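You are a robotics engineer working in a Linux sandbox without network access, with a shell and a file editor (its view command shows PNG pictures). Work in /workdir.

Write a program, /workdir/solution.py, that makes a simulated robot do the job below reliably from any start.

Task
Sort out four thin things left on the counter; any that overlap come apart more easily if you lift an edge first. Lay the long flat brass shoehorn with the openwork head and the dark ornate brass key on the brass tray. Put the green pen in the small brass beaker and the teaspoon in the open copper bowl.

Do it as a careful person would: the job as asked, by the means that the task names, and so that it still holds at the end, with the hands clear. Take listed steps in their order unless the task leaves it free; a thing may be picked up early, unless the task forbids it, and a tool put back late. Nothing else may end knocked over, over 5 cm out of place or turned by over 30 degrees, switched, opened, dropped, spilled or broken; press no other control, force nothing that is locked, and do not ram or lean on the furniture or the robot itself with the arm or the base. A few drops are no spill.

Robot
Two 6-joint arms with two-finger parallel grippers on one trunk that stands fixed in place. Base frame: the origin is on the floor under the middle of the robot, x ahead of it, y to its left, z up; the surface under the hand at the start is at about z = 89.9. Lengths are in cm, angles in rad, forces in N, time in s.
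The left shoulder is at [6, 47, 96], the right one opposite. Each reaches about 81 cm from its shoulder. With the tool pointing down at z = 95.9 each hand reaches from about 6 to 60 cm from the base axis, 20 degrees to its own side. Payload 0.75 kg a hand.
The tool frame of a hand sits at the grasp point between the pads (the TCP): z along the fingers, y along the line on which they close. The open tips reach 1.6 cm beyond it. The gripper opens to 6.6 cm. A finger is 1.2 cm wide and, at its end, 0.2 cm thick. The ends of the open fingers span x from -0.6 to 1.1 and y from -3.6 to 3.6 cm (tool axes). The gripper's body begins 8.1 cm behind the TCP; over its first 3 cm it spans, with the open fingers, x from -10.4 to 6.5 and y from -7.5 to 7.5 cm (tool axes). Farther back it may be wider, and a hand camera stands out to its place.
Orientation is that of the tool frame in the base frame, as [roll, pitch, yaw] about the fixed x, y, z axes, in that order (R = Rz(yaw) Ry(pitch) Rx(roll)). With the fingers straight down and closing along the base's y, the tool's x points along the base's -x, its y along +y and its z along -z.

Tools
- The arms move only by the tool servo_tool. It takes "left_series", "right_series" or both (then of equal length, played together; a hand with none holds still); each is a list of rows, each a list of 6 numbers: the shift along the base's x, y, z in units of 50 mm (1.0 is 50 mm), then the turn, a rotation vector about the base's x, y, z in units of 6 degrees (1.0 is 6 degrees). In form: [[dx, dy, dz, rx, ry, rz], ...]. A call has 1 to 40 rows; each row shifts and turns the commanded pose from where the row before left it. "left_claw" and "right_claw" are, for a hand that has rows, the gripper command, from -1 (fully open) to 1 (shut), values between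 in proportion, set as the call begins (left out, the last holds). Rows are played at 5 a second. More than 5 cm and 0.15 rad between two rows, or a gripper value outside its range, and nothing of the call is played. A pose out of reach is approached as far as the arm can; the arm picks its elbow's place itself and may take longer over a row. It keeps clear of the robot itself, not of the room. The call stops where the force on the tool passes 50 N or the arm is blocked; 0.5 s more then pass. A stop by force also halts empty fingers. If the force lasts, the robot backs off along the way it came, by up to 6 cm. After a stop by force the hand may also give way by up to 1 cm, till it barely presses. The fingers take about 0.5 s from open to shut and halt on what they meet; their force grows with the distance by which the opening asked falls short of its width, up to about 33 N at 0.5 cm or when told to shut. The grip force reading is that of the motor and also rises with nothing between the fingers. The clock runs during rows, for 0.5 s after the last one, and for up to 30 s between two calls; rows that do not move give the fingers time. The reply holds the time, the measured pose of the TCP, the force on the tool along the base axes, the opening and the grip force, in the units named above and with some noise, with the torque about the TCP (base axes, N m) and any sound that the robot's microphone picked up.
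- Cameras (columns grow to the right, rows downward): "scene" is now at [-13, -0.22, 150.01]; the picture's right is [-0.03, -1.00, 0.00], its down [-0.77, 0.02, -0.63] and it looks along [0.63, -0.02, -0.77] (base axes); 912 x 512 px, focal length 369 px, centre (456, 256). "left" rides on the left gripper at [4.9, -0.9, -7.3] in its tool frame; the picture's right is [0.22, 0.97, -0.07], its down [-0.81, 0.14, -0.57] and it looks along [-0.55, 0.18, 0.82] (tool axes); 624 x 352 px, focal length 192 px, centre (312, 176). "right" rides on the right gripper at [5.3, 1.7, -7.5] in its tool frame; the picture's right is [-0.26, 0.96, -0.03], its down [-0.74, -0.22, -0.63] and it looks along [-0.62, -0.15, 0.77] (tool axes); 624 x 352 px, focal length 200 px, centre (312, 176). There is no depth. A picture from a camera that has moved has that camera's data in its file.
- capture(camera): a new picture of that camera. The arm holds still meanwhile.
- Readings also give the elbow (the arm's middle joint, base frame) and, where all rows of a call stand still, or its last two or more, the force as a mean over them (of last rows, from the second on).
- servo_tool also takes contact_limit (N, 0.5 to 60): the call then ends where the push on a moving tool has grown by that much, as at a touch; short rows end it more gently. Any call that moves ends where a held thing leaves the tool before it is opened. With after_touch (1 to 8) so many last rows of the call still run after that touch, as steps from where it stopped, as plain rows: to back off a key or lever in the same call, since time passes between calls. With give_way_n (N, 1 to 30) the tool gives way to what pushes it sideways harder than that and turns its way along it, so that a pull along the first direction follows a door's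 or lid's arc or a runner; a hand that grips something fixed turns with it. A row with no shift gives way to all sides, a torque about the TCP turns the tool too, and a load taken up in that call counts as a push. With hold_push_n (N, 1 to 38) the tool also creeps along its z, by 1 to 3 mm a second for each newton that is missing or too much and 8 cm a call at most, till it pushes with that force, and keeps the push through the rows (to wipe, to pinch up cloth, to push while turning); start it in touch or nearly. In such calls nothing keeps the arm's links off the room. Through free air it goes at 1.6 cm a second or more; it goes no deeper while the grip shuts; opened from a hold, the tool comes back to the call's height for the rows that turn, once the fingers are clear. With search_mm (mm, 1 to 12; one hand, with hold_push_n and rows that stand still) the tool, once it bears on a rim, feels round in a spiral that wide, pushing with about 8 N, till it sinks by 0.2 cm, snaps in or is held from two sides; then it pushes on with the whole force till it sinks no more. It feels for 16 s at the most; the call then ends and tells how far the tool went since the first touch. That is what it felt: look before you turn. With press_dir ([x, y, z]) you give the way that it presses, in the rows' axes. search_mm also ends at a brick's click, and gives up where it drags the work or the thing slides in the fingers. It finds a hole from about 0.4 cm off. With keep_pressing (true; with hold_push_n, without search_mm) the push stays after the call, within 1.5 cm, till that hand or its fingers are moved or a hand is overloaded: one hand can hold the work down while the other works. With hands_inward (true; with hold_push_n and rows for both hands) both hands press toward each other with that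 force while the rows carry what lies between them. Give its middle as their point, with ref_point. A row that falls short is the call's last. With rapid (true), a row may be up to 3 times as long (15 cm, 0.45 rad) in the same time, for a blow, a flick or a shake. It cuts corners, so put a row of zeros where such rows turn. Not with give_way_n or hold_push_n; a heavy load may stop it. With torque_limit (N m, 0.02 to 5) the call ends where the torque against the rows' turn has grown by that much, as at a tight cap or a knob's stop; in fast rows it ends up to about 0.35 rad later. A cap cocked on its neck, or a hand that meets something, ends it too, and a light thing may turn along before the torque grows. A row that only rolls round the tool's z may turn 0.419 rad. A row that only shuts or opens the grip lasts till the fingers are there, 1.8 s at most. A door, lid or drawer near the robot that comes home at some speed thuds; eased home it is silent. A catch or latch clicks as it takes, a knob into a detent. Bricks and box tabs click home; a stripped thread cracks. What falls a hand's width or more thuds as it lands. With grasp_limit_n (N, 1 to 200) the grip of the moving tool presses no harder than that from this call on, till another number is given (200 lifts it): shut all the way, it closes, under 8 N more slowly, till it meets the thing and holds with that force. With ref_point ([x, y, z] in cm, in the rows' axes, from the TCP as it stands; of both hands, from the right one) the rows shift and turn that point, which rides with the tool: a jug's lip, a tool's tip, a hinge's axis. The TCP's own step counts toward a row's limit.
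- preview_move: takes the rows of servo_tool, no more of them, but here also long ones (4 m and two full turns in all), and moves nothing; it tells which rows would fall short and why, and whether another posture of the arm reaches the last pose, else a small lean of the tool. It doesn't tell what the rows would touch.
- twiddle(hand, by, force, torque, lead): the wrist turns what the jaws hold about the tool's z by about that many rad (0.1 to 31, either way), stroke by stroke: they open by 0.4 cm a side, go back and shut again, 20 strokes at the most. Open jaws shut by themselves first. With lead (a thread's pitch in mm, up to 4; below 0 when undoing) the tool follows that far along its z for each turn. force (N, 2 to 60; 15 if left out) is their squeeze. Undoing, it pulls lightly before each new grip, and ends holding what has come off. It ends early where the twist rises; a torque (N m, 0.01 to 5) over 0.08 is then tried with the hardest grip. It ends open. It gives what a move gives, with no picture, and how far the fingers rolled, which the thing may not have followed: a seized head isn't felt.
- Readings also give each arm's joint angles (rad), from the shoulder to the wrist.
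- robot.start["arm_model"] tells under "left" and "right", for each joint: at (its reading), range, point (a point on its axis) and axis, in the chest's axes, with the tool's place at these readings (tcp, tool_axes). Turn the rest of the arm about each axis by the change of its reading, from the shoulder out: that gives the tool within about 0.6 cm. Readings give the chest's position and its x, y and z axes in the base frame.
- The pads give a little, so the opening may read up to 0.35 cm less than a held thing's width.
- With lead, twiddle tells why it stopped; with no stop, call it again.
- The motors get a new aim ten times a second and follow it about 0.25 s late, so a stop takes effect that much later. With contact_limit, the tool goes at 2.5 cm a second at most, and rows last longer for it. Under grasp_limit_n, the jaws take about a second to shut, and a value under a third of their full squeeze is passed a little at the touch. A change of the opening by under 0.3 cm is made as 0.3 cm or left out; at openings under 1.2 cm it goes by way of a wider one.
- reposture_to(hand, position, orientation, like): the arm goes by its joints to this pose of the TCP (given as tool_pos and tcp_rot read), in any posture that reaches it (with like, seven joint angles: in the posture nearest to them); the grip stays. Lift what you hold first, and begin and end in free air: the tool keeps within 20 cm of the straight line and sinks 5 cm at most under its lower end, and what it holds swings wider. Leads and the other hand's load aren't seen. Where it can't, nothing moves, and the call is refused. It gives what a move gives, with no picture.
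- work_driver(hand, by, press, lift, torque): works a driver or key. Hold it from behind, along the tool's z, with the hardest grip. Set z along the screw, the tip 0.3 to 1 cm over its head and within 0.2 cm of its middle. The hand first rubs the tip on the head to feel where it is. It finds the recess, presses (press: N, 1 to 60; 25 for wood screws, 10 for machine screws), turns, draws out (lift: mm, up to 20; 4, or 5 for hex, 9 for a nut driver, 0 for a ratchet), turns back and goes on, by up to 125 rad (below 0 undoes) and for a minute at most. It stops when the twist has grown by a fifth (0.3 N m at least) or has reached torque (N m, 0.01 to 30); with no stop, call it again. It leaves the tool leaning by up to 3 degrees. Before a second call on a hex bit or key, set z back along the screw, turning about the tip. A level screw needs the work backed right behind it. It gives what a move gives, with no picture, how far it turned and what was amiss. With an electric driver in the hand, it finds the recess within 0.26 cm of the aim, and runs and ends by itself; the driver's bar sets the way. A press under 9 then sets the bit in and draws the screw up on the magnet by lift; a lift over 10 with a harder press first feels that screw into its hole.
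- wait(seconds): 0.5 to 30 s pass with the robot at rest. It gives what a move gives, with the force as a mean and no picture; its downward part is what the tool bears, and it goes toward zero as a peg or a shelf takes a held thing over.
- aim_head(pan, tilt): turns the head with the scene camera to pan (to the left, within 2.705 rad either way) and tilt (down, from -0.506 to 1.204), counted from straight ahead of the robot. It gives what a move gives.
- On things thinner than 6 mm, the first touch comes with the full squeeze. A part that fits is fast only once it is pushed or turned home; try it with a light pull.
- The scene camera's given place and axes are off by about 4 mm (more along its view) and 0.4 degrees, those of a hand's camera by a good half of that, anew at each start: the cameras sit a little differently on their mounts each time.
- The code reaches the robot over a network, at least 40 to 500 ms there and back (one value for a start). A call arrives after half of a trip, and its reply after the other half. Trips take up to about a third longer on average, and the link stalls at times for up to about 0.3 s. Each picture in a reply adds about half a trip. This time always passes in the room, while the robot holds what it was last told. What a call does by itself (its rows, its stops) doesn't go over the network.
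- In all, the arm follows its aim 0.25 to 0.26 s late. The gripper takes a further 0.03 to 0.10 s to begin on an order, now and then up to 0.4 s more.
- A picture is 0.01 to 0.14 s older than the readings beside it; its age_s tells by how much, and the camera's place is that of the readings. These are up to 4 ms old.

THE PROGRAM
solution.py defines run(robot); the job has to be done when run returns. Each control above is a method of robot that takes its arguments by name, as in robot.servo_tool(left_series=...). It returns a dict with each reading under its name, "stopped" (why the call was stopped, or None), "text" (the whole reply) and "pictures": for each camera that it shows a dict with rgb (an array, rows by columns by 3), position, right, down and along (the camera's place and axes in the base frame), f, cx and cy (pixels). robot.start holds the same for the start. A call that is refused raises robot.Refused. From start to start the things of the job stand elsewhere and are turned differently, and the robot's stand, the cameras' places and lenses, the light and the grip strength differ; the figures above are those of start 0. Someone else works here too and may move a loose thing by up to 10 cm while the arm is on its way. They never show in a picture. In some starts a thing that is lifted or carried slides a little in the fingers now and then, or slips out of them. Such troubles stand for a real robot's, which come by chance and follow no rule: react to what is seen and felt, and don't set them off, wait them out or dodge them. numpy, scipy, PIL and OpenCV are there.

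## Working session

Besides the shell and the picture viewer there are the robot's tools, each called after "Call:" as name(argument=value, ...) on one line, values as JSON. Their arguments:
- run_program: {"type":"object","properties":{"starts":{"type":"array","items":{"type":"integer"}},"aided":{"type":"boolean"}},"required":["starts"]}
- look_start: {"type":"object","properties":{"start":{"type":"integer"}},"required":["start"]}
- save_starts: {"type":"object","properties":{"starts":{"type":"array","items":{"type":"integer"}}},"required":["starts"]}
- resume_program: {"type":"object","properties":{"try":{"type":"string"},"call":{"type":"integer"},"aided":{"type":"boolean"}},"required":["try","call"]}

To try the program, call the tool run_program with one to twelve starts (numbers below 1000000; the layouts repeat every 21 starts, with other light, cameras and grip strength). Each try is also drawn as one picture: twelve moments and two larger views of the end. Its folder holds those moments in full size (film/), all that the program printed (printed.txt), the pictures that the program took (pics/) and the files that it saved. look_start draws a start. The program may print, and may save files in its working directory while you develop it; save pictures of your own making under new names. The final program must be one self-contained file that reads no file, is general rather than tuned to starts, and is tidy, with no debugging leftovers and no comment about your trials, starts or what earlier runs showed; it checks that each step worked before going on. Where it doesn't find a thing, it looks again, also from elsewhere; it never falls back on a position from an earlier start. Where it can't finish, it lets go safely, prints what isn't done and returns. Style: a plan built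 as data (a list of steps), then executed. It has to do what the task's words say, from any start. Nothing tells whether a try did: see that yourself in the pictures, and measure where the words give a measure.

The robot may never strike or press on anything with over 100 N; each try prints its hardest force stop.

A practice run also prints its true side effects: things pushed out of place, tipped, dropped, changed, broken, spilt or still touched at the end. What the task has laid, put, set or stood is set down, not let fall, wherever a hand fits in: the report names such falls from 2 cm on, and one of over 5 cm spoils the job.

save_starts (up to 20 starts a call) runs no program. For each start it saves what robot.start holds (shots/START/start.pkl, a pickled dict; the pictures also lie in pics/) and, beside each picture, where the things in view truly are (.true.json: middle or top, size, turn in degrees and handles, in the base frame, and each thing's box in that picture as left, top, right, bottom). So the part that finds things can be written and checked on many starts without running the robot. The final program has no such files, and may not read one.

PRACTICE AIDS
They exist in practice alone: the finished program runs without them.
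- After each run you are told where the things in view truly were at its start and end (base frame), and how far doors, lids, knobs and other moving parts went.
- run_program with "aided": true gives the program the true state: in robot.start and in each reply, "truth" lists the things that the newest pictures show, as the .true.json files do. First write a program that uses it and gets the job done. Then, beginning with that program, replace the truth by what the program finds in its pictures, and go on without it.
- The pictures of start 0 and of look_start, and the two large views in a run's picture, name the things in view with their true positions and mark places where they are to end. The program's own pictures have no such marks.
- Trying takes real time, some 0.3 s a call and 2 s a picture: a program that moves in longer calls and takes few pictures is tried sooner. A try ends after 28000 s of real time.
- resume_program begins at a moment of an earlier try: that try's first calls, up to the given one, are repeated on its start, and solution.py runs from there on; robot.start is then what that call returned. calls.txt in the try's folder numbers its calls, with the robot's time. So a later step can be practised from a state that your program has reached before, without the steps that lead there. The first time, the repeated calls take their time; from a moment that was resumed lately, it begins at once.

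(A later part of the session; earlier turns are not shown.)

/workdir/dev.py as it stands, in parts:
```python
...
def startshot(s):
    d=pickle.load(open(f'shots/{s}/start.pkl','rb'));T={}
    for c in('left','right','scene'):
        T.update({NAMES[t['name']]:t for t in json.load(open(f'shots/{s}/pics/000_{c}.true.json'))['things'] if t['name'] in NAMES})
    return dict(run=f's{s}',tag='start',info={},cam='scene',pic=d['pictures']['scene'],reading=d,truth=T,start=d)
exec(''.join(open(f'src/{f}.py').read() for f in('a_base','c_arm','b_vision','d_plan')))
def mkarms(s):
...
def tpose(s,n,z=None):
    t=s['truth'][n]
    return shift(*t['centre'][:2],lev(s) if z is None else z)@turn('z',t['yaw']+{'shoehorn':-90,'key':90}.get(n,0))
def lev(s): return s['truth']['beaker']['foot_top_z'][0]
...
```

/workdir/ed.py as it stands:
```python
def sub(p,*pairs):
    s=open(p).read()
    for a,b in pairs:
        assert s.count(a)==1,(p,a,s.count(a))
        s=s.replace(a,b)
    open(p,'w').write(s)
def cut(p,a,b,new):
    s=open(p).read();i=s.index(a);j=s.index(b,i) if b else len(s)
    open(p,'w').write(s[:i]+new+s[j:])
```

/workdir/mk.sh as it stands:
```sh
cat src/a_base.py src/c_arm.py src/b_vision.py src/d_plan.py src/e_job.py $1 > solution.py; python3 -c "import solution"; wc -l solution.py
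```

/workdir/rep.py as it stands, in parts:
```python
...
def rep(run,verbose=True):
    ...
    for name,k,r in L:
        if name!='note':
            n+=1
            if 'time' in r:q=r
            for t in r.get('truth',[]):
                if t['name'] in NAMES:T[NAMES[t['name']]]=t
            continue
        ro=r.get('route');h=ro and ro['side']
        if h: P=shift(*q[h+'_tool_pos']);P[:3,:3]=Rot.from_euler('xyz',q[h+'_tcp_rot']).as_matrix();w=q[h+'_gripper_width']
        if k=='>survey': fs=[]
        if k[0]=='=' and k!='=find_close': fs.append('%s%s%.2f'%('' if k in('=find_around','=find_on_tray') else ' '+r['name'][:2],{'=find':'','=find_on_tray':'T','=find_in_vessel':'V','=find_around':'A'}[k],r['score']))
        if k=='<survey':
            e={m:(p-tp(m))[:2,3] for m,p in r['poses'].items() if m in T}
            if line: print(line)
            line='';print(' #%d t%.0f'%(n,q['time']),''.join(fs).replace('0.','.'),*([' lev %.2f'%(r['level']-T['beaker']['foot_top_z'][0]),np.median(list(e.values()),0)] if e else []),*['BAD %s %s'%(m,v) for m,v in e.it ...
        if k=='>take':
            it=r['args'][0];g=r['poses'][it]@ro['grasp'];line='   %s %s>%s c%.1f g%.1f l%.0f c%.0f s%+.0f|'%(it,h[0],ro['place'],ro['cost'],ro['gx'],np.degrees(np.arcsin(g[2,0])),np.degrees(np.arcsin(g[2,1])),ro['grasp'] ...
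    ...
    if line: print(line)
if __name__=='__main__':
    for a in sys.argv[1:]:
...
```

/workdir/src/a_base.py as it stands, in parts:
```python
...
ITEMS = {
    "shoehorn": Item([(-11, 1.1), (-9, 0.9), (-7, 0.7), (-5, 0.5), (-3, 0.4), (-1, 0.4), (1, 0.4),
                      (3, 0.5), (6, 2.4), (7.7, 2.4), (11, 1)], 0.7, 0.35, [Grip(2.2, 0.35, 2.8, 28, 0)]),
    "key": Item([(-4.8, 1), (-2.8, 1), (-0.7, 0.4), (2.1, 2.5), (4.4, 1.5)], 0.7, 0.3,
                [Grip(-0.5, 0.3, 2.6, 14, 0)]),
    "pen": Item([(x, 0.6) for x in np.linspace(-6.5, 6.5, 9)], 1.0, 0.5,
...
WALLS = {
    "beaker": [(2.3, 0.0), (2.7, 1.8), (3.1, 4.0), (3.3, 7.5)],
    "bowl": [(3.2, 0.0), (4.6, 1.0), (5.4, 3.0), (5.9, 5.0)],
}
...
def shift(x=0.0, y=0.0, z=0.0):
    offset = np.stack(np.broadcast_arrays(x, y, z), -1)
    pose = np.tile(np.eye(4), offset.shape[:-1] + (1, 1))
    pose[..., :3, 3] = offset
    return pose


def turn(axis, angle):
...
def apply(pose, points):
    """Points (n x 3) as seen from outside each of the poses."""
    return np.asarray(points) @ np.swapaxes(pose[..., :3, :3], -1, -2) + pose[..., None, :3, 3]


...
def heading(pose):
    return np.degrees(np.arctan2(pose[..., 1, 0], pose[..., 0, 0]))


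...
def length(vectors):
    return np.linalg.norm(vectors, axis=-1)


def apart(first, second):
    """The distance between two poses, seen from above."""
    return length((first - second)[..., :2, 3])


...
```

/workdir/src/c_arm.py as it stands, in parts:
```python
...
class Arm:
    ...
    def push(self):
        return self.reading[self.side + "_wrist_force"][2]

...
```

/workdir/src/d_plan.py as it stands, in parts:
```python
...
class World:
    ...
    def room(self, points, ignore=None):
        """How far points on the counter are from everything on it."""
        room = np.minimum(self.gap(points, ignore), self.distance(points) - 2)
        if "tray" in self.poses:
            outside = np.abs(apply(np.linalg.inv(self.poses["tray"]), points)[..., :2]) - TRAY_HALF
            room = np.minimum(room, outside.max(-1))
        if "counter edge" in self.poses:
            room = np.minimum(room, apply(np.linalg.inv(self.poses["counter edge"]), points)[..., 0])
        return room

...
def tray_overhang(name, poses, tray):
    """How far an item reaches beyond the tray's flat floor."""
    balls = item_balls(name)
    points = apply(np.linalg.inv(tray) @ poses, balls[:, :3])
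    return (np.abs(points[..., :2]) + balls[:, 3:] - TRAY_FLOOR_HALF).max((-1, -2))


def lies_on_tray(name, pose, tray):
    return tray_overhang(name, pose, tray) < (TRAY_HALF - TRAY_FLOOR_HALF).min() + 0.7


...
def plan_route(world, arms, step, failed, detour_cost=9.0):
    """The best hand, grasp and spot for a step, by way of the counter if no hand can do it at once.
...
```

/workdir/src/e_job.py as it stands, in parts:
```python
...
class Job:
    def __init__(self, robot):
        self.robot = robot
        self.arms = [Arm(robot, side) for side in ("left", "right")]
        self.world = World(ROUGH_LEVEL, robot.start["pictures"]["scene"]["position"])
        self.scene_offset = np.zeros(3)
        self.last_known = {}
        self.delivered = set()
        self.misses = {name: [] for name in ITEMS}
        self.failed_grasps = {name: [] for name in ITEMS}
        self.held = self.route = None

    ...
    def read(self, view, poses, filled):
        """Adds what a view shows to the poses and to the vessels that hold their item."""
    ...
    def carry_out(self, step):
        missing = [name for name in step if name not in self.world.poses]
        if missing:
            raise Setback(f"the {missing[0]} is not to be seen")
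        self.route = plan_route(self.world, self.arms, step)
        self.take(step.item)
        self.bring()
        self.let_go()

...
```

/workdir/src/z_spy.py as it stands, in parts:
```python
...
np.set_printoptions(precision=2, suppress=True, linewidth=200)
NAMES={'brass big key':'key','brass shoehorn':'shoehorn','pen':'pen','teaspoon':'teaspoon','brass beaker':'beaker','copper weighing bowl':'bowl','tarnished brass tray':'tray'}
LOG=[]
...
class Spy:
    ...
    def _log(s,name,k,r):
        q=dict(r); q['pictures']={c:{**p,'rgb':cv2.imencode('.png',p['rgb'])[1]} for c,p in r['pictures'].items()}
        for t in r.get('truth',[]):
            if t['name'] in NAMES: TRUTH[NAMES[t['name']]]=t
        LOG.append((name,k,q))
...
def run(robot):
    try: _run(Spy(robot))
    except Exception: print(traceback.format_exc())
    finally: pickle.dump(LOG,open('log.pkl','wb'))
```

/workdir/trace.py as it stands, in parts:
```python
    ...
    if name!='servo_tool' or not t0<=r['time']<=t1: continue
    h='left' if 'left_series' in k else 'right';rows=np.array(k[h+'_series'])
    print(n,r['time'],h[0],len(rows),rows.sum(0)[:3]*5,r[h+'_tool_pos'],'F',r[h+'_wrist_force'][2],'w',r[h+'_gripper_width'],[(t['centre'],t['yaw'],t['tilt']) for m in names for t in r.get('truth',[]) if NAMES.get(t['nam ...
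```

```bash
cd /workdir && python3 - <<'E'
from ed import *
sub('src/e_job.py',("plan_route(self.world, self.arms, step)","plan_route(self.world, self.arms, step, self.failed_grasps[step.item])"))
E
sh mk.sh src/z_spy.py; rm -rf runs/011_*
cat > mock.py <<'E'
"""logic smoke test: ideal arms, truth for vision.  mock.py START [slip] [move] [blind] [stop]"""
import sys,pickle,json,numpy as np,types,time
S=types.ModuleType('S');exec(''.join(open(f'src/{f}.py').read() for f in('a_base','c_arm','b_vision','d_plan','e_job')),S.__dict__)
from dev import startshot,tpose,lev,Rot,shift,turn,apply,length,heading
class Mock:
    class Refused(Exception): pass
    def __init__(m,n,flags):
        s=startshot(n);m.start=s['start'];m.lev=lev(s);m.P={k:tpose(s,k) for k in s['truth']};m.P['counter edge']=shift(22,0,m.lev)
        m.flags=flags;m.rng=np.random.default_rng(n);m.n=0;m.held=None;m.inside={};m.w=dict(left=6.6,right=6.6)
        m.cmd={h:S.Arm(m,h).pose for h in m.w};m.at=dict(m.cmd)
    def reply(m,stopped=None):
        r=dict(stopped=stopped,text='',pictures={});m.n+=1;assert m.n<6000
        for h in m.w: r.update({h+'_tool_pos':m.at[h][:3,3],h+'_tcp_rot':Rot.from_matrix(m.at[h][:3,:3]).as_euler('xyz'),h+'_gripper_width':m.w[h],h+'_wrist_force':[0,0,12*(m.at[h]-m.cmd[h])[2,3]]})
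        return r
    def drop(m):
        n=m.held[0];p=m.P[n];m.held=None
        for v in S.WALLS:
            if S.apart(p,m.P[v])<S.WALLS[v][-1][0]: m.inside[n]=v;return
        m.P[n]=shift(*p[:2,3],m.lev+.4*S.lies_on_tray(n,p,m.P['tray']))@turn('z',heading(p))
    def servo_tool(m,**k):
        h='left' if 'left_series' in k else 'right';rows=np.array(k[h+'_series']);assert len(rows)<=40 and np.isfinite(rows).all()
        stop='stop' in m.flags and m.rng.random()<.02
        for r in rows[:len(rows)//2] if stop else rows:
            assert length(r[:3])<=1 and length(r[3:])*6<8.59
            c=m.cmd[h].copy();c[:3,3]+=5*r[:3];c[:3,:3]=Rot.from_rotvec(6*r[3:],degrees=True).as_matrix()@c[:3,:3];m.cmd[h]=c
        low=apply(m.cmd[h],[(x,y*m.w[h]/2,1.6) for x in(-.35,.85) for y in(-1,1)])[:,2].min()
        m.at[h]=shift(z=max(m.lev-low,0))@m.cmd[h]
        if stop: m.cmd[h]=m.at[h]
        if h+'_claw' in k:
            assert -1<=k[h+'_claw']<=1
            w=(1-k[h+'_claw'])*3.3
            if m.held and m.held[1]==h:
                if w>m.w[h]: m.drop();m.w[h]=w
            else:
                m.w[h]=w
                for n in S.ITEMS:
                    q=apply(np.linalg.inv(m.P[n])@m.at[h],[(0,0,1.4)])[0]
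                    if w<.1 and abs(q[0])<4 and abs(q[1])<1.3 and q[2]<1.5: m.held=(n,h,np.linalg.inv(m.at[h])@m.P[n]);m.w[h]=S.ITEMS[n].width
        if m.held and m.held[1]==h:
            if 'slide' in m.flags and m.rng.random()<.15: m.held=(*m.held[:2],m.held[2]@shift(m.rng.uniform(-1,1))@turn('y',m.rng.uniform(-8,8)))
            m.P[m.held[0]]=m.at[h]@m.held[2]
            if 'slip' in m.flags and m.rng.random()<.08: print('  [slip %s]'%m.held[0]);m.drop();m.w[h]=0
        if 'move' in m.flags and len(rows)>8 and m.rng.random()<.25:
            n=m.rng.choice([n for n in m.P if n not in('counter edge','tray',*m.inside,*m.inside.values(),m.held and m.held[0])]);m.P[n]=shift(*m.rng.uniform(-5,5,2))@m.P[n];print('  [move %s]'%n)
        return m.reply('force' if stop else None)
    def aim_head(m,**k): return m.reply()
    def capture(m,camera):
        p=dict(m.start['pictures'][camera]);m.cam=camera
        if camera!='scene':
            d=m.at[camera]@np.linalg.inv(S.Arm(m,camera).pose);p['position']=apply(d,[p['position']])[0]
            for a in('right','down','along'): p[a]=d[:3,:3]@p[a]
        return dict(m.reply(),pictures={camera:p})
def go(n,flags):
    m=Mock(n,flags);M=S.Match;V=S.View
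    ok=lambda n: n not in m.inside and not('blind' in flags and m.cam=='scene' and n=='pen') and not('gone' in flags and n=='bowl') and 'dark' not in flags
    V.find=lambda v,n,l: M(.5*ok(n),m.P[n])
    V.find_around=lambda v,n,p: M(.5*ok(n)*(S.apart(p,m.P[n])<12),m.P[n])
    V.find_on_tray=lambda v,n,t: M(.4*ok(n)*S.lies_on_tray(n,m.P[n],t),m.P[n])
    V.find_close=lambda v,n,p,r,x: M(.5*(S.apart(p,m.P[n])<r[0]+.5),m.P[n])
    V.find_in_vessel=lambda v,n,w,p: M(.3*(m.inside.get(n)==w),m.P[n])
    V.find_held=lambda v,n,p,*a: M(.5*bool(m.held),m.P[n])
    V.scores=lambda v,n,p: .5*(S.apart(p,m.P[n])<1.5)
    t=time.time();print('== start',n,flags);S.run(m)
    print('  calls',m.n,'inside',m.inside,[round(float(S.tray_overhang(k,m.P[k],m.P['tray'])),1) for k in('shoehorn','key')],'%.0fs'%(time.time()-t))
if __name__=='__main__':
    for a in sys.argv[1:]:
        n,*f=a.split(',');go(int(n),f)
E
python3 mock.py 9 5,slip,move 3,blind 2>&1 | tail -50
```

```text
1048 solution.py
== start 9 []
Done: shoehorn to the tray
Done: key to the tray
Done: pen to the beaker
Done: teaspoon to the bowl
  calls 171 inside {'pen': 'beaker', 'teaspoon': 'bowl'} [0.4, 0.1] 2s
== start 5 ['slip', 'move']
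  [move teaspoon]
  [slip shoehorn]
The shoehorn, attempt 1: it is not between the fingers
  [move bowl]
  [slip shoehorn]
  [slip key]
The key, attempt 1: it is not between the fingers
  [move shoehorn]
  [slip key]
The key, attempt 2: it is not between the fingers
The shoehorn, attempt 3: no hand can reach it and take it there
The shoehorn, attempt 4: no hand can reach it and take it there
The shoehorn, attempt 5: no hand can reach it and take it there
The shoehorn, attempt 6: no hand can reach it and take it there
The shoehorn, attempt 7: no hand can reach it and take it there
The shoehorn, attempt 8: no hand can reach it and take it there
  [move beaker]
  [move pen]
The pen, attempt 1: it is not where it was seen
  [move key]
Not done: shoehorn to the tray
Done: key to the tray
Done: pen to the beaker
Done: teaspoon to the bowl
  calls 258 inside {'pen': 'beaker', 'teaspoon': 'bowl'} [5.3, 0.9] 6s
== start 3 ['blind']
Done: shoehorn to the tray
Done: key to the tray
Done: pen to the beaker
Done: teaspoon to the bowl
  calls 178 inside {'pen': 'beaker', 'teaspoon': 'bowl'} [0.4, 0.0] 2s
```

Call:
run_program(starts=[9,5,3,4,6,10,13,14], aided=true)

```text
start 9: the program ran to its end; ended at 321 s after 207 calls; force stops 0; side effects: none; picture: runs/012_start9/film.png
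truly, at the start (base frame, cm): brass big key middle [43.6, -6.5, 89.3], turned -95.0 degrees; tarnished brass tray middle [62.1, -10.0, 89.8], turned -95.0 degrees; teaspoon middle [51.5, 6.4, 89.7], turned -95.0 degrees; copper weighing bowl middle [59.1, 13.4, 91.5], turned -79.0 degrees; brass shoehorn middle [45.1, 5.7, 89.3], turned -15.0 degrees; pen middle [36.6, 25.5, 89.5], turned 82.0 degrees; brass beaker middle [65.8, 23.7, 92.8], turned -153.0 degrees; steel teapot lid middle [60.7, -64.1, 100.3], turned 25.0 degrees; mug middle [62.9, -49.2, 93.8], turned 105.0 degrees; steel teapot middle [60.7, -64.1, 94.5], turned 25.0 degrees; top right unit drawer middle [49.0, -56.1, 76.9], slid to 0.0 (shut 0.0, open 47.5)
truly, at the end (base frame, cm): brass big key middle [59.1, -5.3, 89.6], turned -18.0 degrees; tarnished brass tray middle [61.8, -10.2, 89.8], turned -95.0 degrees; teaspoon middle [62.2, 14.6, 93.0], turned -174.0 degrees; copper weighing bowl middle [59.1, 13.4, 91.5], turned -79.0 degrees; brass shoehorn middle [62.1, -10.2, 89.8], turned -35.0 degrees; pen middle [67.8, 23.1, 96.1], turned 163.0 degrees; brass beaker middle [65.8, 23.7, 92.8], turned -153.0 degrees; steel teapot lid middle [60.7, -64.1, 100.3], turned 25.0 degrees; mug middle [62.9, -49.2, 93.8], turned 105.0 degrees; steel teapot middle [60.7, -64.1, 94.5], turned 25.0 degrees; top right unit drawer middle [49.0, -56.1, 76.9], slid to 0.0 (shut 0.0, open 47.5); counter samovar tap key middle [52.6, -84.5, 104.6], turned to 0.0 degrees (shut 0.0, open 90.0); guarantee card middle [62.7, -27.6, 89.1], turned -5.0 degrees
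truly, parts that move: top right unit drawer slides from 0 (shut) to 475 (open) mm: 0 at the start, 0 to 0 on the way, 0 at the end; counter samovar tap key turns from 0 (shut) to 90 (open) degrees: 0 at the start, 0 to 0 on the way, 0 at the end; left stock cupboard door turns from 0 (shut) to 108 (open) degrees: 0 at the start, 0 to 0 on the way, 0 at the end; counter kettle bail turns from 0 (shut) to 70 (open) degrees: 0 at the start, 0 to 0 on the way, 0 at the end; left hot plate heat dial turns from 210 (shut) to 0 (open) degrees: 210 at the start, 210 to 210 on the way, 210 at the end; right stock cupboard door turns from 0 (shut) to 108 (open) degrees: 0 at the start, 0 to 0 on the way, 0 at the end; right hot plate heat dial turns from 210 (shut) to 0 (open) degrees: 210 at the start, 210 to 210 on the way, 210 at the end; counter pressure cooker yoke turns from 0 (shut) to 70 (open) degrees: 0 at the start, 0 to 0 on the way, 0 at the end
The key, attempt 1: it is not between the fingers
Done: shoehorn to the tray
Done: key to the tray
Done: pen to the beaker
Done: teaspoon to the bowl

start 5: the program ran to its end; ended at 262 s after 175 calls; force stops 0; side effects: teaspoon was let fall 2 cm into its place; picture: runs/012_start5/film.png
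truly, at the start (base frame, cm): brass big key middle [46.0, -18.8, 91.2], turned -86.0 degrees; tarnished brass tray middle [64.8, -19.5, 91.7], turned -86.0 degrees; teaspoon middle [51.7, -4.9, 91.6], turned -86.0 degrees; copper weighing bowl middle [59.7, 1.1, 93.4], turned -80.0 degrees; brass shoehorn middle [45.6, -6.5, 91.2], turned -6.0 degrees; pen middle [40.7, 9.4, 91.4], turned 53.0 degrees; brass beaker middle [62.7, 13.2, 94.7], turned -13.0 degrees; coin middle [52.2, 68.3, 91.0], turned 94.0 degrees; gift card middle [33.2, 80.5, 91.0], turned -6.0 degrees; coin middle [56.2, 69.1, 91.0], turned 94.0 degrees
truly, at the end (base frame, cm): brass big key middle [60.4, -15.8, 91.5], turned -7.0 degrees; tarnished brass tray middle [64.8, -19.5, 91.7], turned -86.0 degrees; teaspoon middle [61.3, 3.5, 94.7], turned -114.0 degrees; copper weighing bowl middle [59.7, 1.1, 93.4], turned -80.0 degrees; brass shoehorn middle [65.1, -19.3, 91.7], turned -26.0 degrees; pen middle [62.6, 11.6, 98.1], turned 135.0 degrees; brass beaker middle [61.6, 13.4, 94.7], turned -15.0 degrees; coin middle [52.2, 68.3, 91.0], turned 94.0 degrees; gift card middle [33.2, 80.5, 91.0], turned -6.0 degrees; card reader enter key middle [54.8, 73.4, 93.4], slid to -0.0 (shut 0.0, open 0.2); card reader cancel key middle [54.1, 76.6, 93.4], slid to -0.0 (shut 0.0, open 0.2)
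truly, parts that move: card reader enter key slides from 0 (shut) to 2 (open) mm: -0 at the start, -0 to -0 on the way, -0 at the end; card reader cancel key slides from 0 (shut) to 2 (open) mm: -0 at the start, -0 to -0 on the way, -0 at the end; card reader five key slides from 0 (shut) to 2 (open) mm: -0 at the start, -0 to -0 on the way, -0 at the end; right stock cupboard door turns from 0 (shut) to 108 (open) degrees: 0 at the start, 0 to 0 on the way, 0 at the end; counter kettle bail turns from 0 (shut) to 70 (open) degrees: 0 at the start, 0 to 0 on the way, 0 at the end; left hot plate heat dial turns from 210 (shut) to 0 (open) degrees: 210 at the start, 210 to 210 on the way, 210 at the end; counter pressure cooker yoke turns from 0 (shut) to 70 (open) degrees: 0 at the start, 0 to 0 on the way, 0 at the end; counter clamp spindle slides from 0 (shut) to 16 (open) mm: -0 at the start, -0 to -0 on the way, -0 at the end
Done: shoehorn to the tray
Done: key to the tray
Done: pen to the beaker
Done: teaspoon to the bowl

start 3: the program ran to its end; ended at 273 s after 176 calls; force stops 0; side effects: teaspoon was let fall 2 cm into its place; picture: runs/012_start3/film.png
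truly, at the start (base frame, cm): brass big key middle [41.5, -16.3, 90.5], turned -91.0 degrees; tarnished brass tray middle [59.7, -17.6, 91.0], turned -95.0 degrees; teaspoon middle [48.5, -2.9, 90.9], turned -91.0 degrees; copper weighing bowl middle [60.2, 2.9, 92.7], turned -29.0 degrees; brass shoehorn middle [42.2, -4.0, 90.5], turned -11.0 degrees; pen middle [33.6, 2.2, 90.7], turned -119.0 degrees; brass beaker middle [50.4, 19.3, 94.0], turned -9.0 degrees; coin middle [55.8, 69.9, 90.3], turned -91.0 degrees
truly, at the end (base frame, cm): brass big key middle [56.3, -13.8, 90.8], turned -21.0 degrees; tarnished brass tray middle [59.5, -17.6, 91.0], turned -96.0 degrees; teaspoon middle [61.9, 4.1, 93.8], turned -133.0 degrees; copper weighing bowl middle [60.2, 2.9, 92.7], turned -29.0 degrees; brass shoehorn middle [60.0, -17.3, 91.0], turned -36.0 degrees; pen middle [49.6, 16.6, 97.3], turned 79.0 degrees; brass beaker middle [49.9, 18.6, 94.0], turned -11.0 degrees; mug middle [63.4, -57.7, 95.0], turned 109.0 degrees; guarantee card middle [61.8, -36.2, 90.3], turned -1.0 degrees; steel teapot lid middle [62.2, -72.7, 101.5], turned 29.0 degrees; gift card middle [38.0, 83.8, 90.3], turned -11.0 degrees; coin middle [59.8, 70.4, 90.3], turned -91.0 degrees; top right unit drawer middle [50.0, -65.5, 78.1], slid to 0.0 (shut 0.0, open 47.5)
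truly, parts that move: right stock cupboard door turns from 0 (shut) to 108 (open) degrees: 0 at the start, 0 to 0 on the way, 0 at the end; counter kettle bail turns from 0 (shut) to 70 (open) degrees: 0 at the start, 0 to 0 on the way, 0 at the end; right hot plate heat dial turns from 210 (shut) to 0 (open) degrees: 210 at the start, 210 to 210 on the way, 210 at the end; left hot plate heat dial turns from 210 (shut) to 0 (open) degrees: 210 at the start, 210 to 210 on the way, 210 at the end; top right unit drawer slides from 0 (shut) to 475 (open) mm: 0 at the start, 0 to 0 on the way, 0 at the end; shop scale tare button slides from 0 (shut) to 2 (open) mm: -0 at the start, -0 to -0 on the way, -0 at the end; counter pressure cooker yoke turns from 0 (shut) to 70 (open) degrees: 0 at the start, 0 to 0 on the way, 0 at the end
Done: shoehorn to the tray
Done: key to the tray
Done: pen to the beaker
Done: teaspoon to the bowl

start 4: the program ran to its end; ended at 339 s after 220 calls; force stops 0; side effects: none; picture: runs/012_start4/film.png
truly, at the start (base frame, cm): brass big key middle [42.9, -20.0, 90.5], turned -89.0 degrees; tarnished brass tray middle [61.6, -21.5, 91.0], turned -89.0 degrees; teaspoon middle [49.3, -6.3, 91.0], turned -89.0 degrees; copper weighing bowl middle [59.2, 4.2, 92.7], turned 7.0 degrees; brass shoehorn middle [43.1, -7.7, 90.5], turned -9.0 degrees; pen middle [28.9, 0.7, 90.7], turned -83.0 degrees; brass beaker middle [54.0, 28.2, 94.0], turned 165.0 degrees
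truly, at the end (base frame, cm): brass big key middle [57.8, -17.3, 90.8], turned -14.0 degrees; tarnished brass tray middle [61.6, -21.5, 91.0], turned -89.0 degrees; teaspoon middle [60.0, 6.4, 94.0], turned -135.0 degrees; copper weighing bowl middle [59.2, 4.2, 92.7], turned 7.0 degrees; brass shoehorn middle [61.9, -21.2, 91.1], turned -29.0 degrees; pen middle [54.5, 30.2, 97.3], turned -101.0 degrees; brass beaker middle [54.1, 28.2, 94.0], turned 165.0 degrees; coin middle [53.5, 66.8, 90.4], turned -89.0 degrees; gift card middle [35.2, 79.9, 90.3], turned -9.0 degrees; coin middle [57.5, 67.4, 90.4], turned -89.0 degrees; guarantee card middle [64.0, -39.0, 90.4], turned 1.0 degrees; mug middle [66.5, -60.4, 95.0], turned 111.0 degrees
truly, parts that move: shop scale tare button slides from 0 (shut) to 2 (open) mm: -0 at the start, -0 to -0 on the way, -0 at the end; left stock cupboard door turns from 0 (shut) to 108 (open) degrees: 0 at the start, 0 to 0 on the way, 0 at the end; counter kettle bail turns from 0 (shut) to 70 (open) degrees: 0 at the start, 0 to 0 on the way, 0 at the end; right stock cupboard door turns from 0 (shut) to 108 (open) degrees: 0 at the start, 0 to 0 on the way, 0 at the end; left hot plate heat dial turns from 210 (shut) to 0 (open) degrees: 210 at the start, 210 to 210 on the way, 210 at the end; counter pressure cooker yoke turns from 0 (shut) to 70 (open) degrees: 0 at the start, 0 to 0 on the way, 0 at the end; counter clamp spindle slides from 0 (shut) to 16 (open) mm: -0 at the start, -0 to -0 on the way, -0 at the end; counter pressure cooker clamp screw turns from 0 (shut) to 1080 (open) degrees: -0 at the start, -0 to -0 on the way, -0 at the end
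The pen, attempt 1: stopped in row 1 (left hand): the held thing left the tool; the commanded pose is now the measured one
The teaspoon, attempt 1: it is not where it was seen
Done: shoehorn to the tray
Done: key to the tray
Done: pen to the beaker
Done: teaspoon to the bowl

start 6: the program ran to its end; ended at 259 s after 173 calls; force stops 0; side effects: none; picture: runs/012_start6/film.png
truly, at the start (base frame, cm): brass big key middle [44.9, -18.5, 90.4], turned -86.0 degrees; tarnished brass tray middle [62.6, -17.8, 90.9], turned -97.0 degrees; teaspoon middle [50.6, -4.5, 90.9], turned -86.0 degrees; copper weighing bowl middle [60.1, 5.8, 92.7], turned -133.0 degrees; brass shoehorn middle [44.5, -6.2, 90.5], turned -6.0 degrees; pen middle [33.5, 20.5, 90.7], turned 128.0 degrees; brass beaker middle [56.1, 18.8, 93.9], turned 72.0 degrees
truly, at the end (base frame, cm): brass big key middle [59.0, -13.5, 90.7], turned -19.0 degrees; tarnished brass tray middle [62.4, -17.8, 90.9], turned -97.0 degrees; teaspoon middle [61.4, 8.0, 93.9], turned -145.0 degrees; copper weighing bowl middle [60.1, 5.8, 92.7], turned -133.0 degrees; brass shoehorn middle [62.3, -17.0, 91.2], turned -33.0 degrees; pen middle [57.2, 20.4, 97.4], turned -139.0 degrees; brass beaker middle [56.1, 18.8, 93.9], turned 72.0 degrees; coin middle [50.9, 68.7, 90.3], turned -86.0 degrees; coin middle [54.8, 69.5, 90.3], turned 94.0 degrees; card reader enter key middle [53.5, 73.8, 92.6], slid to -0.0 (shut 0.0, open 0.2); gift card middle [31.9, 80.8, 90.2], turned -6.0 degrees; guarantee card middle [67.1, -36.3, 90.3], turned 4.0 degrees
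truly, parts that move: left stock cupboard door turns from 0 (shut) to 108 (open) degrees: 0 at the start, 0 to 0 on the way, 0 at the end; counter kettle bail turns from 0 (shut) to 70 (open) degrees: 0 at the start, 0 to 0 on the way, 0 at the end; right stock cupboard door turns from 0 (shut) to 108 (open) degrees: 0 at the start, 0 to 0 on the way, 0 at the end; left hot plate heat dial turns from 210 (shut) to 0 (open) degrees: 210 at the start, 210 to 210 on the way, 210 at the end; counter pressure cooker yoke turns from 0 (shut) to 70 (open) degrees: 0 at the start, 0 to 0 on the way, 0 at the end; counter clamp spindle slides from 0 (shut) to 16 (open) mm: -0 at the start, -0 to -0 on the way, -0 at the end; counter pressure cooker clamp screw turns from 0 (shut) to 1080 (open) degrees: -0 at the start, -0 to -0 on the way, -0 at the end; shop scale tare button slides from 0 (shut) to 2 (open) mm: -0 at the start, -0 to -0 on the way, -0 at the end
Done: shoehorn to the tray
Done: key to the tray
Done: pen to the beaker
Done: teaspoon to the bowl

start 10: the program ran to its end; ended at 278 s after 175 calls; force stops 0; side effects: none; picture: runs/012_start10/film.png
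truly, at the start (base frame, cm): brass big key middle [38.2, -15.1, 90.4], turned -91.0 degrees; tarnished brass tray middle [56.8, -17.5, 90.9], turned -91.0 degrees; teaspoon middle [45.2, -1.7, 90.8], turned -91.0 degrees; copper weighing bowl middle [57.3, 3.4, 92.6], turned 59.0 degrees; brass shoehorn middle [38.9, -2.8, 90.4], turned -11.0 degrees; pen middle [33.7, 25.6, 90.6], turned -140.0 degrees; brass beaker middle [57.3, 25.2, 93.9], turned 54.0 degrees
truly, at the end (base frame, cm): brass big key middle [52.8, -13.2, 90.7], turned -10.0 degrees; tarnished brass tray middle [56.4, -17.2, 90.9], turned -92.0 degrees; teaspoon middle [59.5, 4.7, 93.8], turned -159.0 degrees; copper weighing bowl middle [57.3, 3.4, 92.6], turned 59.0 degrees; brass shoehorn middle [56.8, -16.8, 91.0], turned -32.0 degrees; pen middle [57.1, 23.2, 97.3], turned 86.0 degrees; brass beaker middle [57.3, 25.2, 93.9], turned 54.0 degrees; mug middle [60.1, -56.5, 94.9], turned 109.0 degrees; guarantee card middle [58.5, -35.0, 90.3], turned -1.0 degrees; steel teapot lid middle [58.8, -71.5, 101.4], turned 29.0 degrees; coin middle [52.6, 71.1, 90.2], turned -91.0 degrees; steel teapot middle [58.7, -71.5, 95.6], turned 29.0 degrees; top right unit drawer middle [46.6, -64.3, 78.0], slid to 0.0 (shut 0.0, open 47.5); tinned tea cup middle [69.4, -44.8, 93.1], turned -111.0 degrees; gift card middle [34.9, 85.0, 90.2], turned -11.0 degrees; shop scale tare button middle [71.7, 45.3, 96.6], slid to -0.0 (shut 0.0, open 0.2)
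truly, parts that move: top right unit drawer slides from 0 (shut) to 475 (open) mm: 0 at the start, 0 to 0 on the way, 0 at the end; counter kettle bail turns from 0 (shut) to 70 (open) degrees: 0 at the start, 0 to 0 on the way, 0 at the end; right stock cupboard door turns from 0 (shut) to 108 (open) degrees: 0 at the start, 0 to 0 on the way, 0 at the end; left hot plate heat dial turns from 210 (shut) to 0 (open) degrees: 210 at the start, 210 to 210 on the way, 210 at the end; shop scale tare button slides from 0 (shut) to 2 (open) mm: -0 at the start, -0 to -0 on the way, -0 at the end; left stock cupboard door turns from 0 (shut) to 108 (open) degrees: 0 at the start, 0 to 0 on the way, 0 at the end; counter pressure cooker yoke turns from 0 (shut) to 70 (open) degrees: 0 at the start, 0 to 0 on the way, 0 at the end; counter clamp spindle slides from 0 (shut) to 16 (open) mm: -0 at the start, -0 to -0 on the way, -0 at the end
Done: shoehorn to the tray
Done: key to the tray
Done: pen to the beaker
Done: teaspoon to the bowl

start 13: the program ran to its end; ended at 272 s after 180 calls; force stops 0; side effects: none; picture: runs/012_start13/film.png
truly, at the start (base frame, cm): brass big key middle [41.1, -13.5, 90.2], turned -89.0 degrees; tarnished brass tray middle [59.2, -15.7, 90.7], turned -95.0 degrees; teaspoon middle [47.7, 0.0, 90.6], turned -89.0 degrees; copper weighing bowl middle [59.5, 10.7, 92.4], turned -102.0 degrees; brass shoehorn middle [41.4, -1.2, 90.2], turned -9.0 degrees; pen middle [38.8, 17.6, 90.4], turned 100.0 degrees; brass beaker middle [62.8, 21.2, 93.7], turned -174.0 degrees
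truly, at the end (base frame, cm): brass big key middle [55.8, -11.2, 90.5], turned -16.0 degrees; tarnished brass tray middle [59.2, -15.7, 90.7], turned -95.0 degrees; teaspoon middle [59.0, 8.1, 93.6], turned 74.0 degrees; copper weighing bowl middle [59.5, 10.6, 92.4], turned -102.0 degrees; brass shoehorn middle [59.7, -15.2, 90.7], turned -35.0 degrees; pen middle [64.9, 21.5, 96.9], turned -174.0 degrees; brass beaker middle [62.8, 21.2, 93.7], turned -174.0 degrees; mug middle [64.3, -54.2, 94.7], turned 111.0 degrees; coin middle [52.7, 73.1, 90.0], turned -89.0 degrees; steel teapot lid middle [63.5, -69.3, 101.2], turned 31.0 degrees; guarantee card middle [62.0, -32.8, 90.0], turned 1.0 degrees; coin middle [56.7, 73.7, 90.0], turned -89.0 degrees; top right unit drawer middle [51.1, -62.4, 77.8], slid to 0.0 (shut 0.0, open 47.5); steel teapot middle [63.5, -69.3, 95.4], turned 31.0 degrees
truly, parts that move: top right unit drawer slides from 0 (shut) to 475 (open) mm: 0 at the start, 0 to 0 on the way, 0 at the end; counter kettle bail turns from 0 (shut) to 70 (open) degrees: 0 at the start, 0 to 0 on the way, 0 at the end; right stock cupboard door turns from 0 (shut) to 108 (open) degrees: 0 at the start, 0 to 0 on the way, 0 at the end; right hot plate heat dial turns from 210 (shut) to 0 (open) degrees: 210 at the start, 210 to 210 on the way, 210 at the end; left hot plate heat dial turns from 210 (shut) to 0 (open) degrees: 210 at the start, 210 to 210 on the way, 210 at the end; counter pressure cooker yoke turns from 0 (shut) to 70 (open) degrees: 0 at the start, 0 to 0 on the way, 0 at the end; counter clamp spindle slides from 0 (shut) to 16 (open) mm: -0 at the start, -0 to -0 on the way, -0 at the end; counter pressure cooker clamp screw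 turns from 0 (shut) to 1080 (open) degrees: -0 at the start, -0 to -0 on the way, -0 at the end
Done: shoehorn to the tray
Done: key to the tray
Done: pen to the beaker
Done: teaspoon to the bowl

start 14: the program ran to its end; ended at 314 s after 188 calls; force stops 0; side effects: teaspoon was let fall 2 cm into its place; picture: runs/012_start14/film.png
truly, at the start (base frame, cm): brass big key middle [42.0, -18.8, 90.1], turned -88.0 degrees; tarnished brass tray middle [60.8, -20.3, 90.6], turned -88.0 degrees; teaspoon middle [48.4, -5.1, 90.5], turned -88.0 degrees; copper weighing bowl middle [60.5, 5.1, 92.3], turned 61.0 degrees; brass shoehorn middle [42.2, -6.5, 90.1], turned -8.0 degrees; pen middle [33.5, 12.5, 90.3], turned -162.0 degrees; brass beaker middle [53.5, 25.5, 93.6], turned 43.0 degrees
truly, at the end (base frame, cm): brass big key middle [56.0, -15.8, 90.9], turned -20.0 degrees; tarnished brass tray middle [60.8, -20.3, 90.6], turned -88.0 degrees; teaspoon middle [60.8, 7.5, 93.6], turned -97.0 degrees; copper weighing bowl middle [60.5, 5.1, 92.3], turned 61.0 degrees; brass shoehorn middle [60.4, -19.3, 90.9], turned -24.0 degrees; pen middle [53.1, 23.6, 97.0], turned 81.0 degrees; brass beaker middle [53.5, 25.5, 93.6], turned 43.0 degrees; coin middle [52.3, 68.0, 89.9], turned -88.0 degrees; coin middle [56.3, 68.6, 89.9], turned -88.0 degrees; gift card middle [33.9, 81.0, 89.9], turned -8.0 degrees; card reader enter key middle [55.1, 72.9, 92.3], slid to -0.0 (shut 0.0, open 0.2); guarantee card middle [63.3, -37.7, 90.0], turned 2.0 degrees; card reader cancel key middle [54.6, 76.2, 92.3], slid to -0.0 (shut 0.0, open 0.2); mug middle [65.9, -59.2, 94.6], turned 112.0 degrees
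truly, parts that move: card reader enter key slides from 0 (shut) to 2 (open) mm: -0 at the start, -0 to -0 on the way, -0 at the end; card reader cancel key slides from 0 (shut) to 2 (open) mm: -0 at the start, -0 to -0 on the way, -0 at the end; right stock cupboard door turns from 0 (shut) to 108 (open) degrees: 0 at the start, 0 to 0 on the way, 0 at the end; counter kettle bail turns from 0 (shut) to 70 (open) degrees: 0 at the start, 0 to 0 on the way, 0 at the end; left hot plate heat dial turns from 210 (shut) to 0 (open) degrees: 210 at the start, 210 to 210 on the way, 210 at the end; left stock cupboard door turns from 0 (shut) to 108 (open) degrees: 0 at the start, 0 to 0 on the way, 0 at the end; counter pressure cooker yoke turns from 0 (shut) to 70 (open) degrees: 0 at the start, 0 to 0 on the way, 0 at the end; counter clamp spindle slides from 0 (shut) to 16 (open) mm: -0 at the start, -0 to -0 on the way, -0 at the end
The key, attempt 1: it is not where it was seen
Done: shoehorn to the tray
Done: key to the tray
Done: pen to the beaker
Done: teaspoon to the bowl
```

```bash
cd /workdir && python3 rep.py 12 | grep -v '^ #' | cut -c1-230
```

```text
== 12.10
   shoehorn r>tray c0.4 g2.2 l-7 c0 s+1| 0.52 0.52 0.44 0.41 0.39 e[-0.  -0.2  0.1] w0.76 off[0.8 0. ] m0.56/0.1 m0.55/0.3 down dz-0.1 sag-0.1 w0.76 err[-0.2  0.2 -0.2] tray moved [-0.2  0.3]
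   key r>tray c1.1 g-0.5 l-0 c0 s-1| 0.50 0.62 0.42 0.40 0.35 e[-0.1 -0.1  0. ] w1.01 off[ 0.6 -0.2] m0.59/0.2 m0.53/0.7 down dz-0.3 sag0.3 w1.01 err[-0.4  0.5 -0.6] 
   pen l>beaker c1.0 g-2.6 l7 c0 s+1| 0.63 0.48 0.49 0.49 0.50 e[-0. -0.  0.] w1.12 off[1.  0.3] m0.53/0.1 m0.37/0.4 down dz-0.1 sag-0.0 w1.09 err[-0.2 -0.2 -0.3] 
   teaspoon l>bowl c3.4 g-2.2 l-14 c7 s-1| 0.55 0.67 0.52 0.50 0.54 e[-0.1 -0.   0. ] w0.62 off[1.2 0.4] m0.46/0.7 m0.36/0.4 down dz0.0 sag1.3 w0.62 err[-0.3  0.5  0. ] 
== 12.13
   shoehorn r>tray c1.2 g2.2 l-14 c0 s+1| 0.50 0.39 0.37 0.33 0.28 e[-0.3  0.3  0.1] w0.76 off[-0.4 -0.8] m0.39/0.3 m0.37/0.3 down dz0.1 sag-0.1 w0.76 err[-0.7 -0.5  0.3] 
   key r>tray c1.8 g-0.5 l-0 c0 s-1| 0.41 0.64 0.39 0.35 0.23 e[-0.1 -0.   0. ] w1.01 off[-0.2 -0.8] m0.40/0.2 m0.33/0.5 down dz-0.0 sag0.2 w1.00 err[-0.2  0.  -0.2] 
   pen l>beaker c0.9 g-2.6 l14 c0 s+1| 0.54 0.58 0.57 0.57 0.53 e[-0.1  0.  -0. ] w1.08 off[ 0.1 -0.5] m0.63/0.3 m0.34/0.5 down dz0.1 sag0.9 w1.08 err[1.1 0.2 0.3] 
   teaspoon l>bowl c3.6 g-2.2 l21 c0 s+1| 0.59 0.48 0.39 0.44 0.46 e[ 0. -0.  0.] w0.62 off[-0.5 -0.8] m0.52/0.1 m0.24/0.9 down dz-0.3 sag0.5 w0.63 err[-0.2 -0.3 -0.4] 
== 12.14
   shoehorn r>tray c0.7 g2.2 l-7 c0 s+1| 0.58 0.57 0.45 0.43 0.38 e[0. 0. 0.] w0.77 off[0.9 0.2] m0.57/0.5 m0.55/0.4 down dz0.1 sag-0.0 w0.77 err[-0.9  0.6  0.1] 
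   key r>tray c1.5 g-0.5 l-0 c0 s-1| 0.64 0.65 -0.02 !!!take t111 it is not where it was seen 
   key r>tray c1.5 g-0.5 l-0 c0 s-1| 0.59 0.65 0.48 0.48 0.46 e[-0.2 -0.2 -0. ] w0.94 off[ 1.  -0.2] m0.58/0.1 m0.54/0.2 down dz-0.2 sag1.2 w0.94 err[-0.6  0.3 -0.8] 
   pen l>beaker c0.9 g-2.6 l-7 c0 s-1| 0.69 0.67 0.67 0.67 0.66 e[-0.  -0.2  0. ] w0.98 off[ 1.1 -0.2] m0.73/0.3 m0.49/0.2 down dz0.0 sag-0.3 w0.98 err[-0.4 -0.3 -0.8] 
   teaspoon l>bowl c5.9 g-2.2 l27 c-14 s+1| 0.61 0.69 0.63 0.66 0.61 e[-0.1 -0.2  0. ] w0.61 off[1.4 0.4] m0.51/0.3 m0.38/0.4 down dz0.1 sag1.5 w0.61 err[-0.6  0.   0.6] 
== 12.3
   shoehorn r>tray c0.9 g2.2 l-14 c0 s+1| 0.57 0.53 0.46 0.42 0.37 e[-0.   0.1  0. ] w0.73 off[0.4 0.4] m0.36/0.2 m0.39/0.2 down dz0.1 sag-0.4 w0.73 err[-0.6 -0.2  0.1] 
   key r>tray c1.6 g-0.5 l-0 c0 s-1| 0.50 0.62 0.42 0.39 0.33 e[-0.  -0.   0.1] w0.88 off[0.8 0. ] m0.42/0.1 m0.36/0.2 down dz0.1 sag0.1 w0.88 err[-0.2 -0.5  0.2] 
   pen l>beaker c0.9 g-2.6 l-7 c0 s-1| 0.60 0.69 0.70 0.71 0.68 e[0.  0.  0.6] w1.09 off[-0.4 -0.5] m0.69/0.4 m0.47/0.9 down dz0.1 sag-0.5 w1.04 err[-0.5 -0.5 -0.7] beaker moved [-0.5 -0.7]
   teaspoon r>bowl c6.1 g0.3 l-7 c-14 s+1| 0.51 0.66 0.52 0.46 0.50 e[-0.1 -0.1  0. ] w0.44 off[ 0.8 -0. ] m0.44/0.6 m0.34/0.6 down dz-0.2 sag0.3 w0.44 err[ 0.7 -1.   0.3] 
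== 12.4
   shoehorn r>tray c1.3 g2.2 l-14 c0 s+1| 0.71 0.68 0.58 0.59 0.58 e[-0.  0.  0.] w0.75 off[-0.4  0. ] m0.56/0.6 m0.52/0.6 down dz-0.1 sag0.3 w0.73 err[-0.2  0.1 -0.1] 
   key r>tray c1.6 g-0.5 l-0 c0 s-1| 0.57 0.65 0.48 0.41 0.40 e[ 0.  -0.2 -0. ] w0.99 off[-0.4 -0.1] m0.59/0.5 m0.48/0.7 down dz-0.1 sag0.1 w0.84 err[-0.2 -0.1 -0.4] 
   pen l>beaker c0.9 g-2.6 l-7 c0 s-1| 0.61 0.68 0.68 0.67 0.66 e[-0.1  0.1  0. ] w0.13 off[0.6 1.6] !!!bring t169 the held thing left the tool; the  
   pen l>beaker c0.9 g-2.6 l-7 c0 s-1| 0.62 0.69 0.67 0.67 0.66 e[-0.4  0.1  0.1] w1.12 off[0.6 1.7] m0.64/0.4 m0.16/0.3 down dz-0.2 sag-0.6 w1.12 err[ 0.3 -0.2 -0.3] 
   teaspoon l>bowl c5.9 g-2.2 l27 c-14 s+1| 0.52 0.67 -0.10 !!!take t260 it is not where it was seen 
   teaspoon l>bowl c3.4 g-2.2 l-21 c7 s-1| 0.56 0.64 0.48 0.56 0.54 e[-0.4  0.3  0.2] w0.13 off[0.8 2.1] m0.45/0.3 m0.27/0.2 down dz-0.1 sag0.0 w0.13 err[-1.6 -0.1  0.2] 
== 12.5
   shoehorn r>tray c2.9 g2.2 l21 c0 s-1| 0.72 0.68 0.46 0.42 0.37 e[ 0.1 -0.1  0. ] w0.76 off[ 0.1 -1.2] m0.48/0.3 m0.46/0.1 down dz0.1 sag-0.0 w0.76 err[ 0.2 -0.1  0.5] 
   key r>tray c2.7 g-0.5 l-0 c0 s-1| 0.55 0.66 0.47 0.45 0.40 e[-0.   0.   0.1] w0.86 off[ 0.5 -1.4] m0.50/0.3 m0.37/0.5 down dz0.1 sag-0.1 w0.86 err[ 0.1 -0.4  0.5] 
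   pen l>beaker c0.9 g-2.6 l7 c0 s+1| 0.45 0.61 0.52 0.52 0.52 e[ 0.2 -0.   0.2] w1.06 off[-0.2 -1.1] m0.67/0.0 m0.42/1.0 down dz-0.4 sag0.3 w0.86 err[ 0.1 -0.8 -0.6] beaker moved [-1.1  0.2]
   teaspoon r>bowl c6.9 g0.3 l-7 c-14 s+1| 0.38 0.62 0.59 0.44 0.54 e[ 0.3 -0.5  0.1] w0.50 off[ 0.4 -0.9] m0.43/0.3 m0.31/0.6 down dz-0.2 sag0.2 w0.50 err[-0.  -0.7  0.7] 
== 12.6
   shoehorn r>tray c1.6 g2.2 l-14 c0 s+1| 0.57 0.65 0.43 0.38 0.34 e[ 0.  -0.   0.3] w0.76 off[ 1.4 -0.5] m0.52/0.3 m0.53/0.3 down dz-0.3 sag0.1 w0.76 err[-0.2  0.5  0. ] 
   key r>tray c2.8 g-0.5 l-7 c0 s-1| 0.61 0.69 0.47 0.42 0.38 e[0.2 0.  0.1] w0.92 off[ 1.1 -1.4] m0.54/0.3 m0.45/0.4 down dz0.1 sag0.4 w0.90 err[-0.4 -0.3 -0.2] 
   pen l>beaker c1.0 g-2.6 l7 c0 s+1| 0.60 0.50 0.52 0.50 0.49 e[ 0.1 -0.   0.1] w1.08 off[ 1.3 -0.6] m0.65/0.2 m0.17/25.8 down dz0.2 sag-1.2 w1.06 err[-0.2  0.5 -0.4] 
   teaspoon r>bowl c9.0 g0.3 l-7 c-14 s+1| 0.53 0.67 0.47 0.43 0.41 e[ 0.1 -0.1  0.1] w0.46 off[ 1.8 -0.7] m0.36/0.4 m0.25/0.4 down dz0.1 sag1.8 w0.46 err[-0.6  0.6  0.2] 
== 12.9
   shoehorn r>tray c3.4 g2.2 l-28 c0 s+1| 0.57 0.60 0.42 0.43 0.42 e[-0.   0.1  0.2] w0.83 off[-0.8  1.5] m0.53/0.0 m0.50/0.2 down dz0.4 sag-0.8 w0.79 err[ 0.2 -0.1 -0.2] 
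   key r>tray c4.9 g-0.5 l7 c0 s+1| 0.51 0.50 0.46 0.42 0.37 e[-0.1  0.1  0.1] !!!take t128 it is not between the fingers 
   key r>tray c6.7 g-0.5 l-14 c0 s-1| 0.39 0.65 0.36 0.34 0.29 e[0.1 0.  0.1] w1.00 off[-0.5  2.1] m0.49/0.3 m0.37/0.6 down dz-0.2 sag1.0 w1.00 err[ 0.4  0.4 -1. ] 
   pen l>beaker c0.9 g-2.6 l14 c0 s+1| 0.62 0.61 0.59 0.56 0.53 e[-0.  -0.1  0.2] w1.08 off[-0.3  0.8] m0.60/0.1 m0.27/0.3 down dz-0.0 sag1.1 w1.06 err[ 0.1 -0.1 -0. ] 
   teaspoon l>bowl c3.2 g0.3 l7 c-14 s+1| 0.39 0.54 0.43 0.46 0.41 e[ 0. -0.  0.] w0.47 off[-0.   1.3] m0.53/0.1 m0.34/0.3 down dz0.0 sag1.2 w0.47 err[ 0.4  0.6 -0.1] 
```

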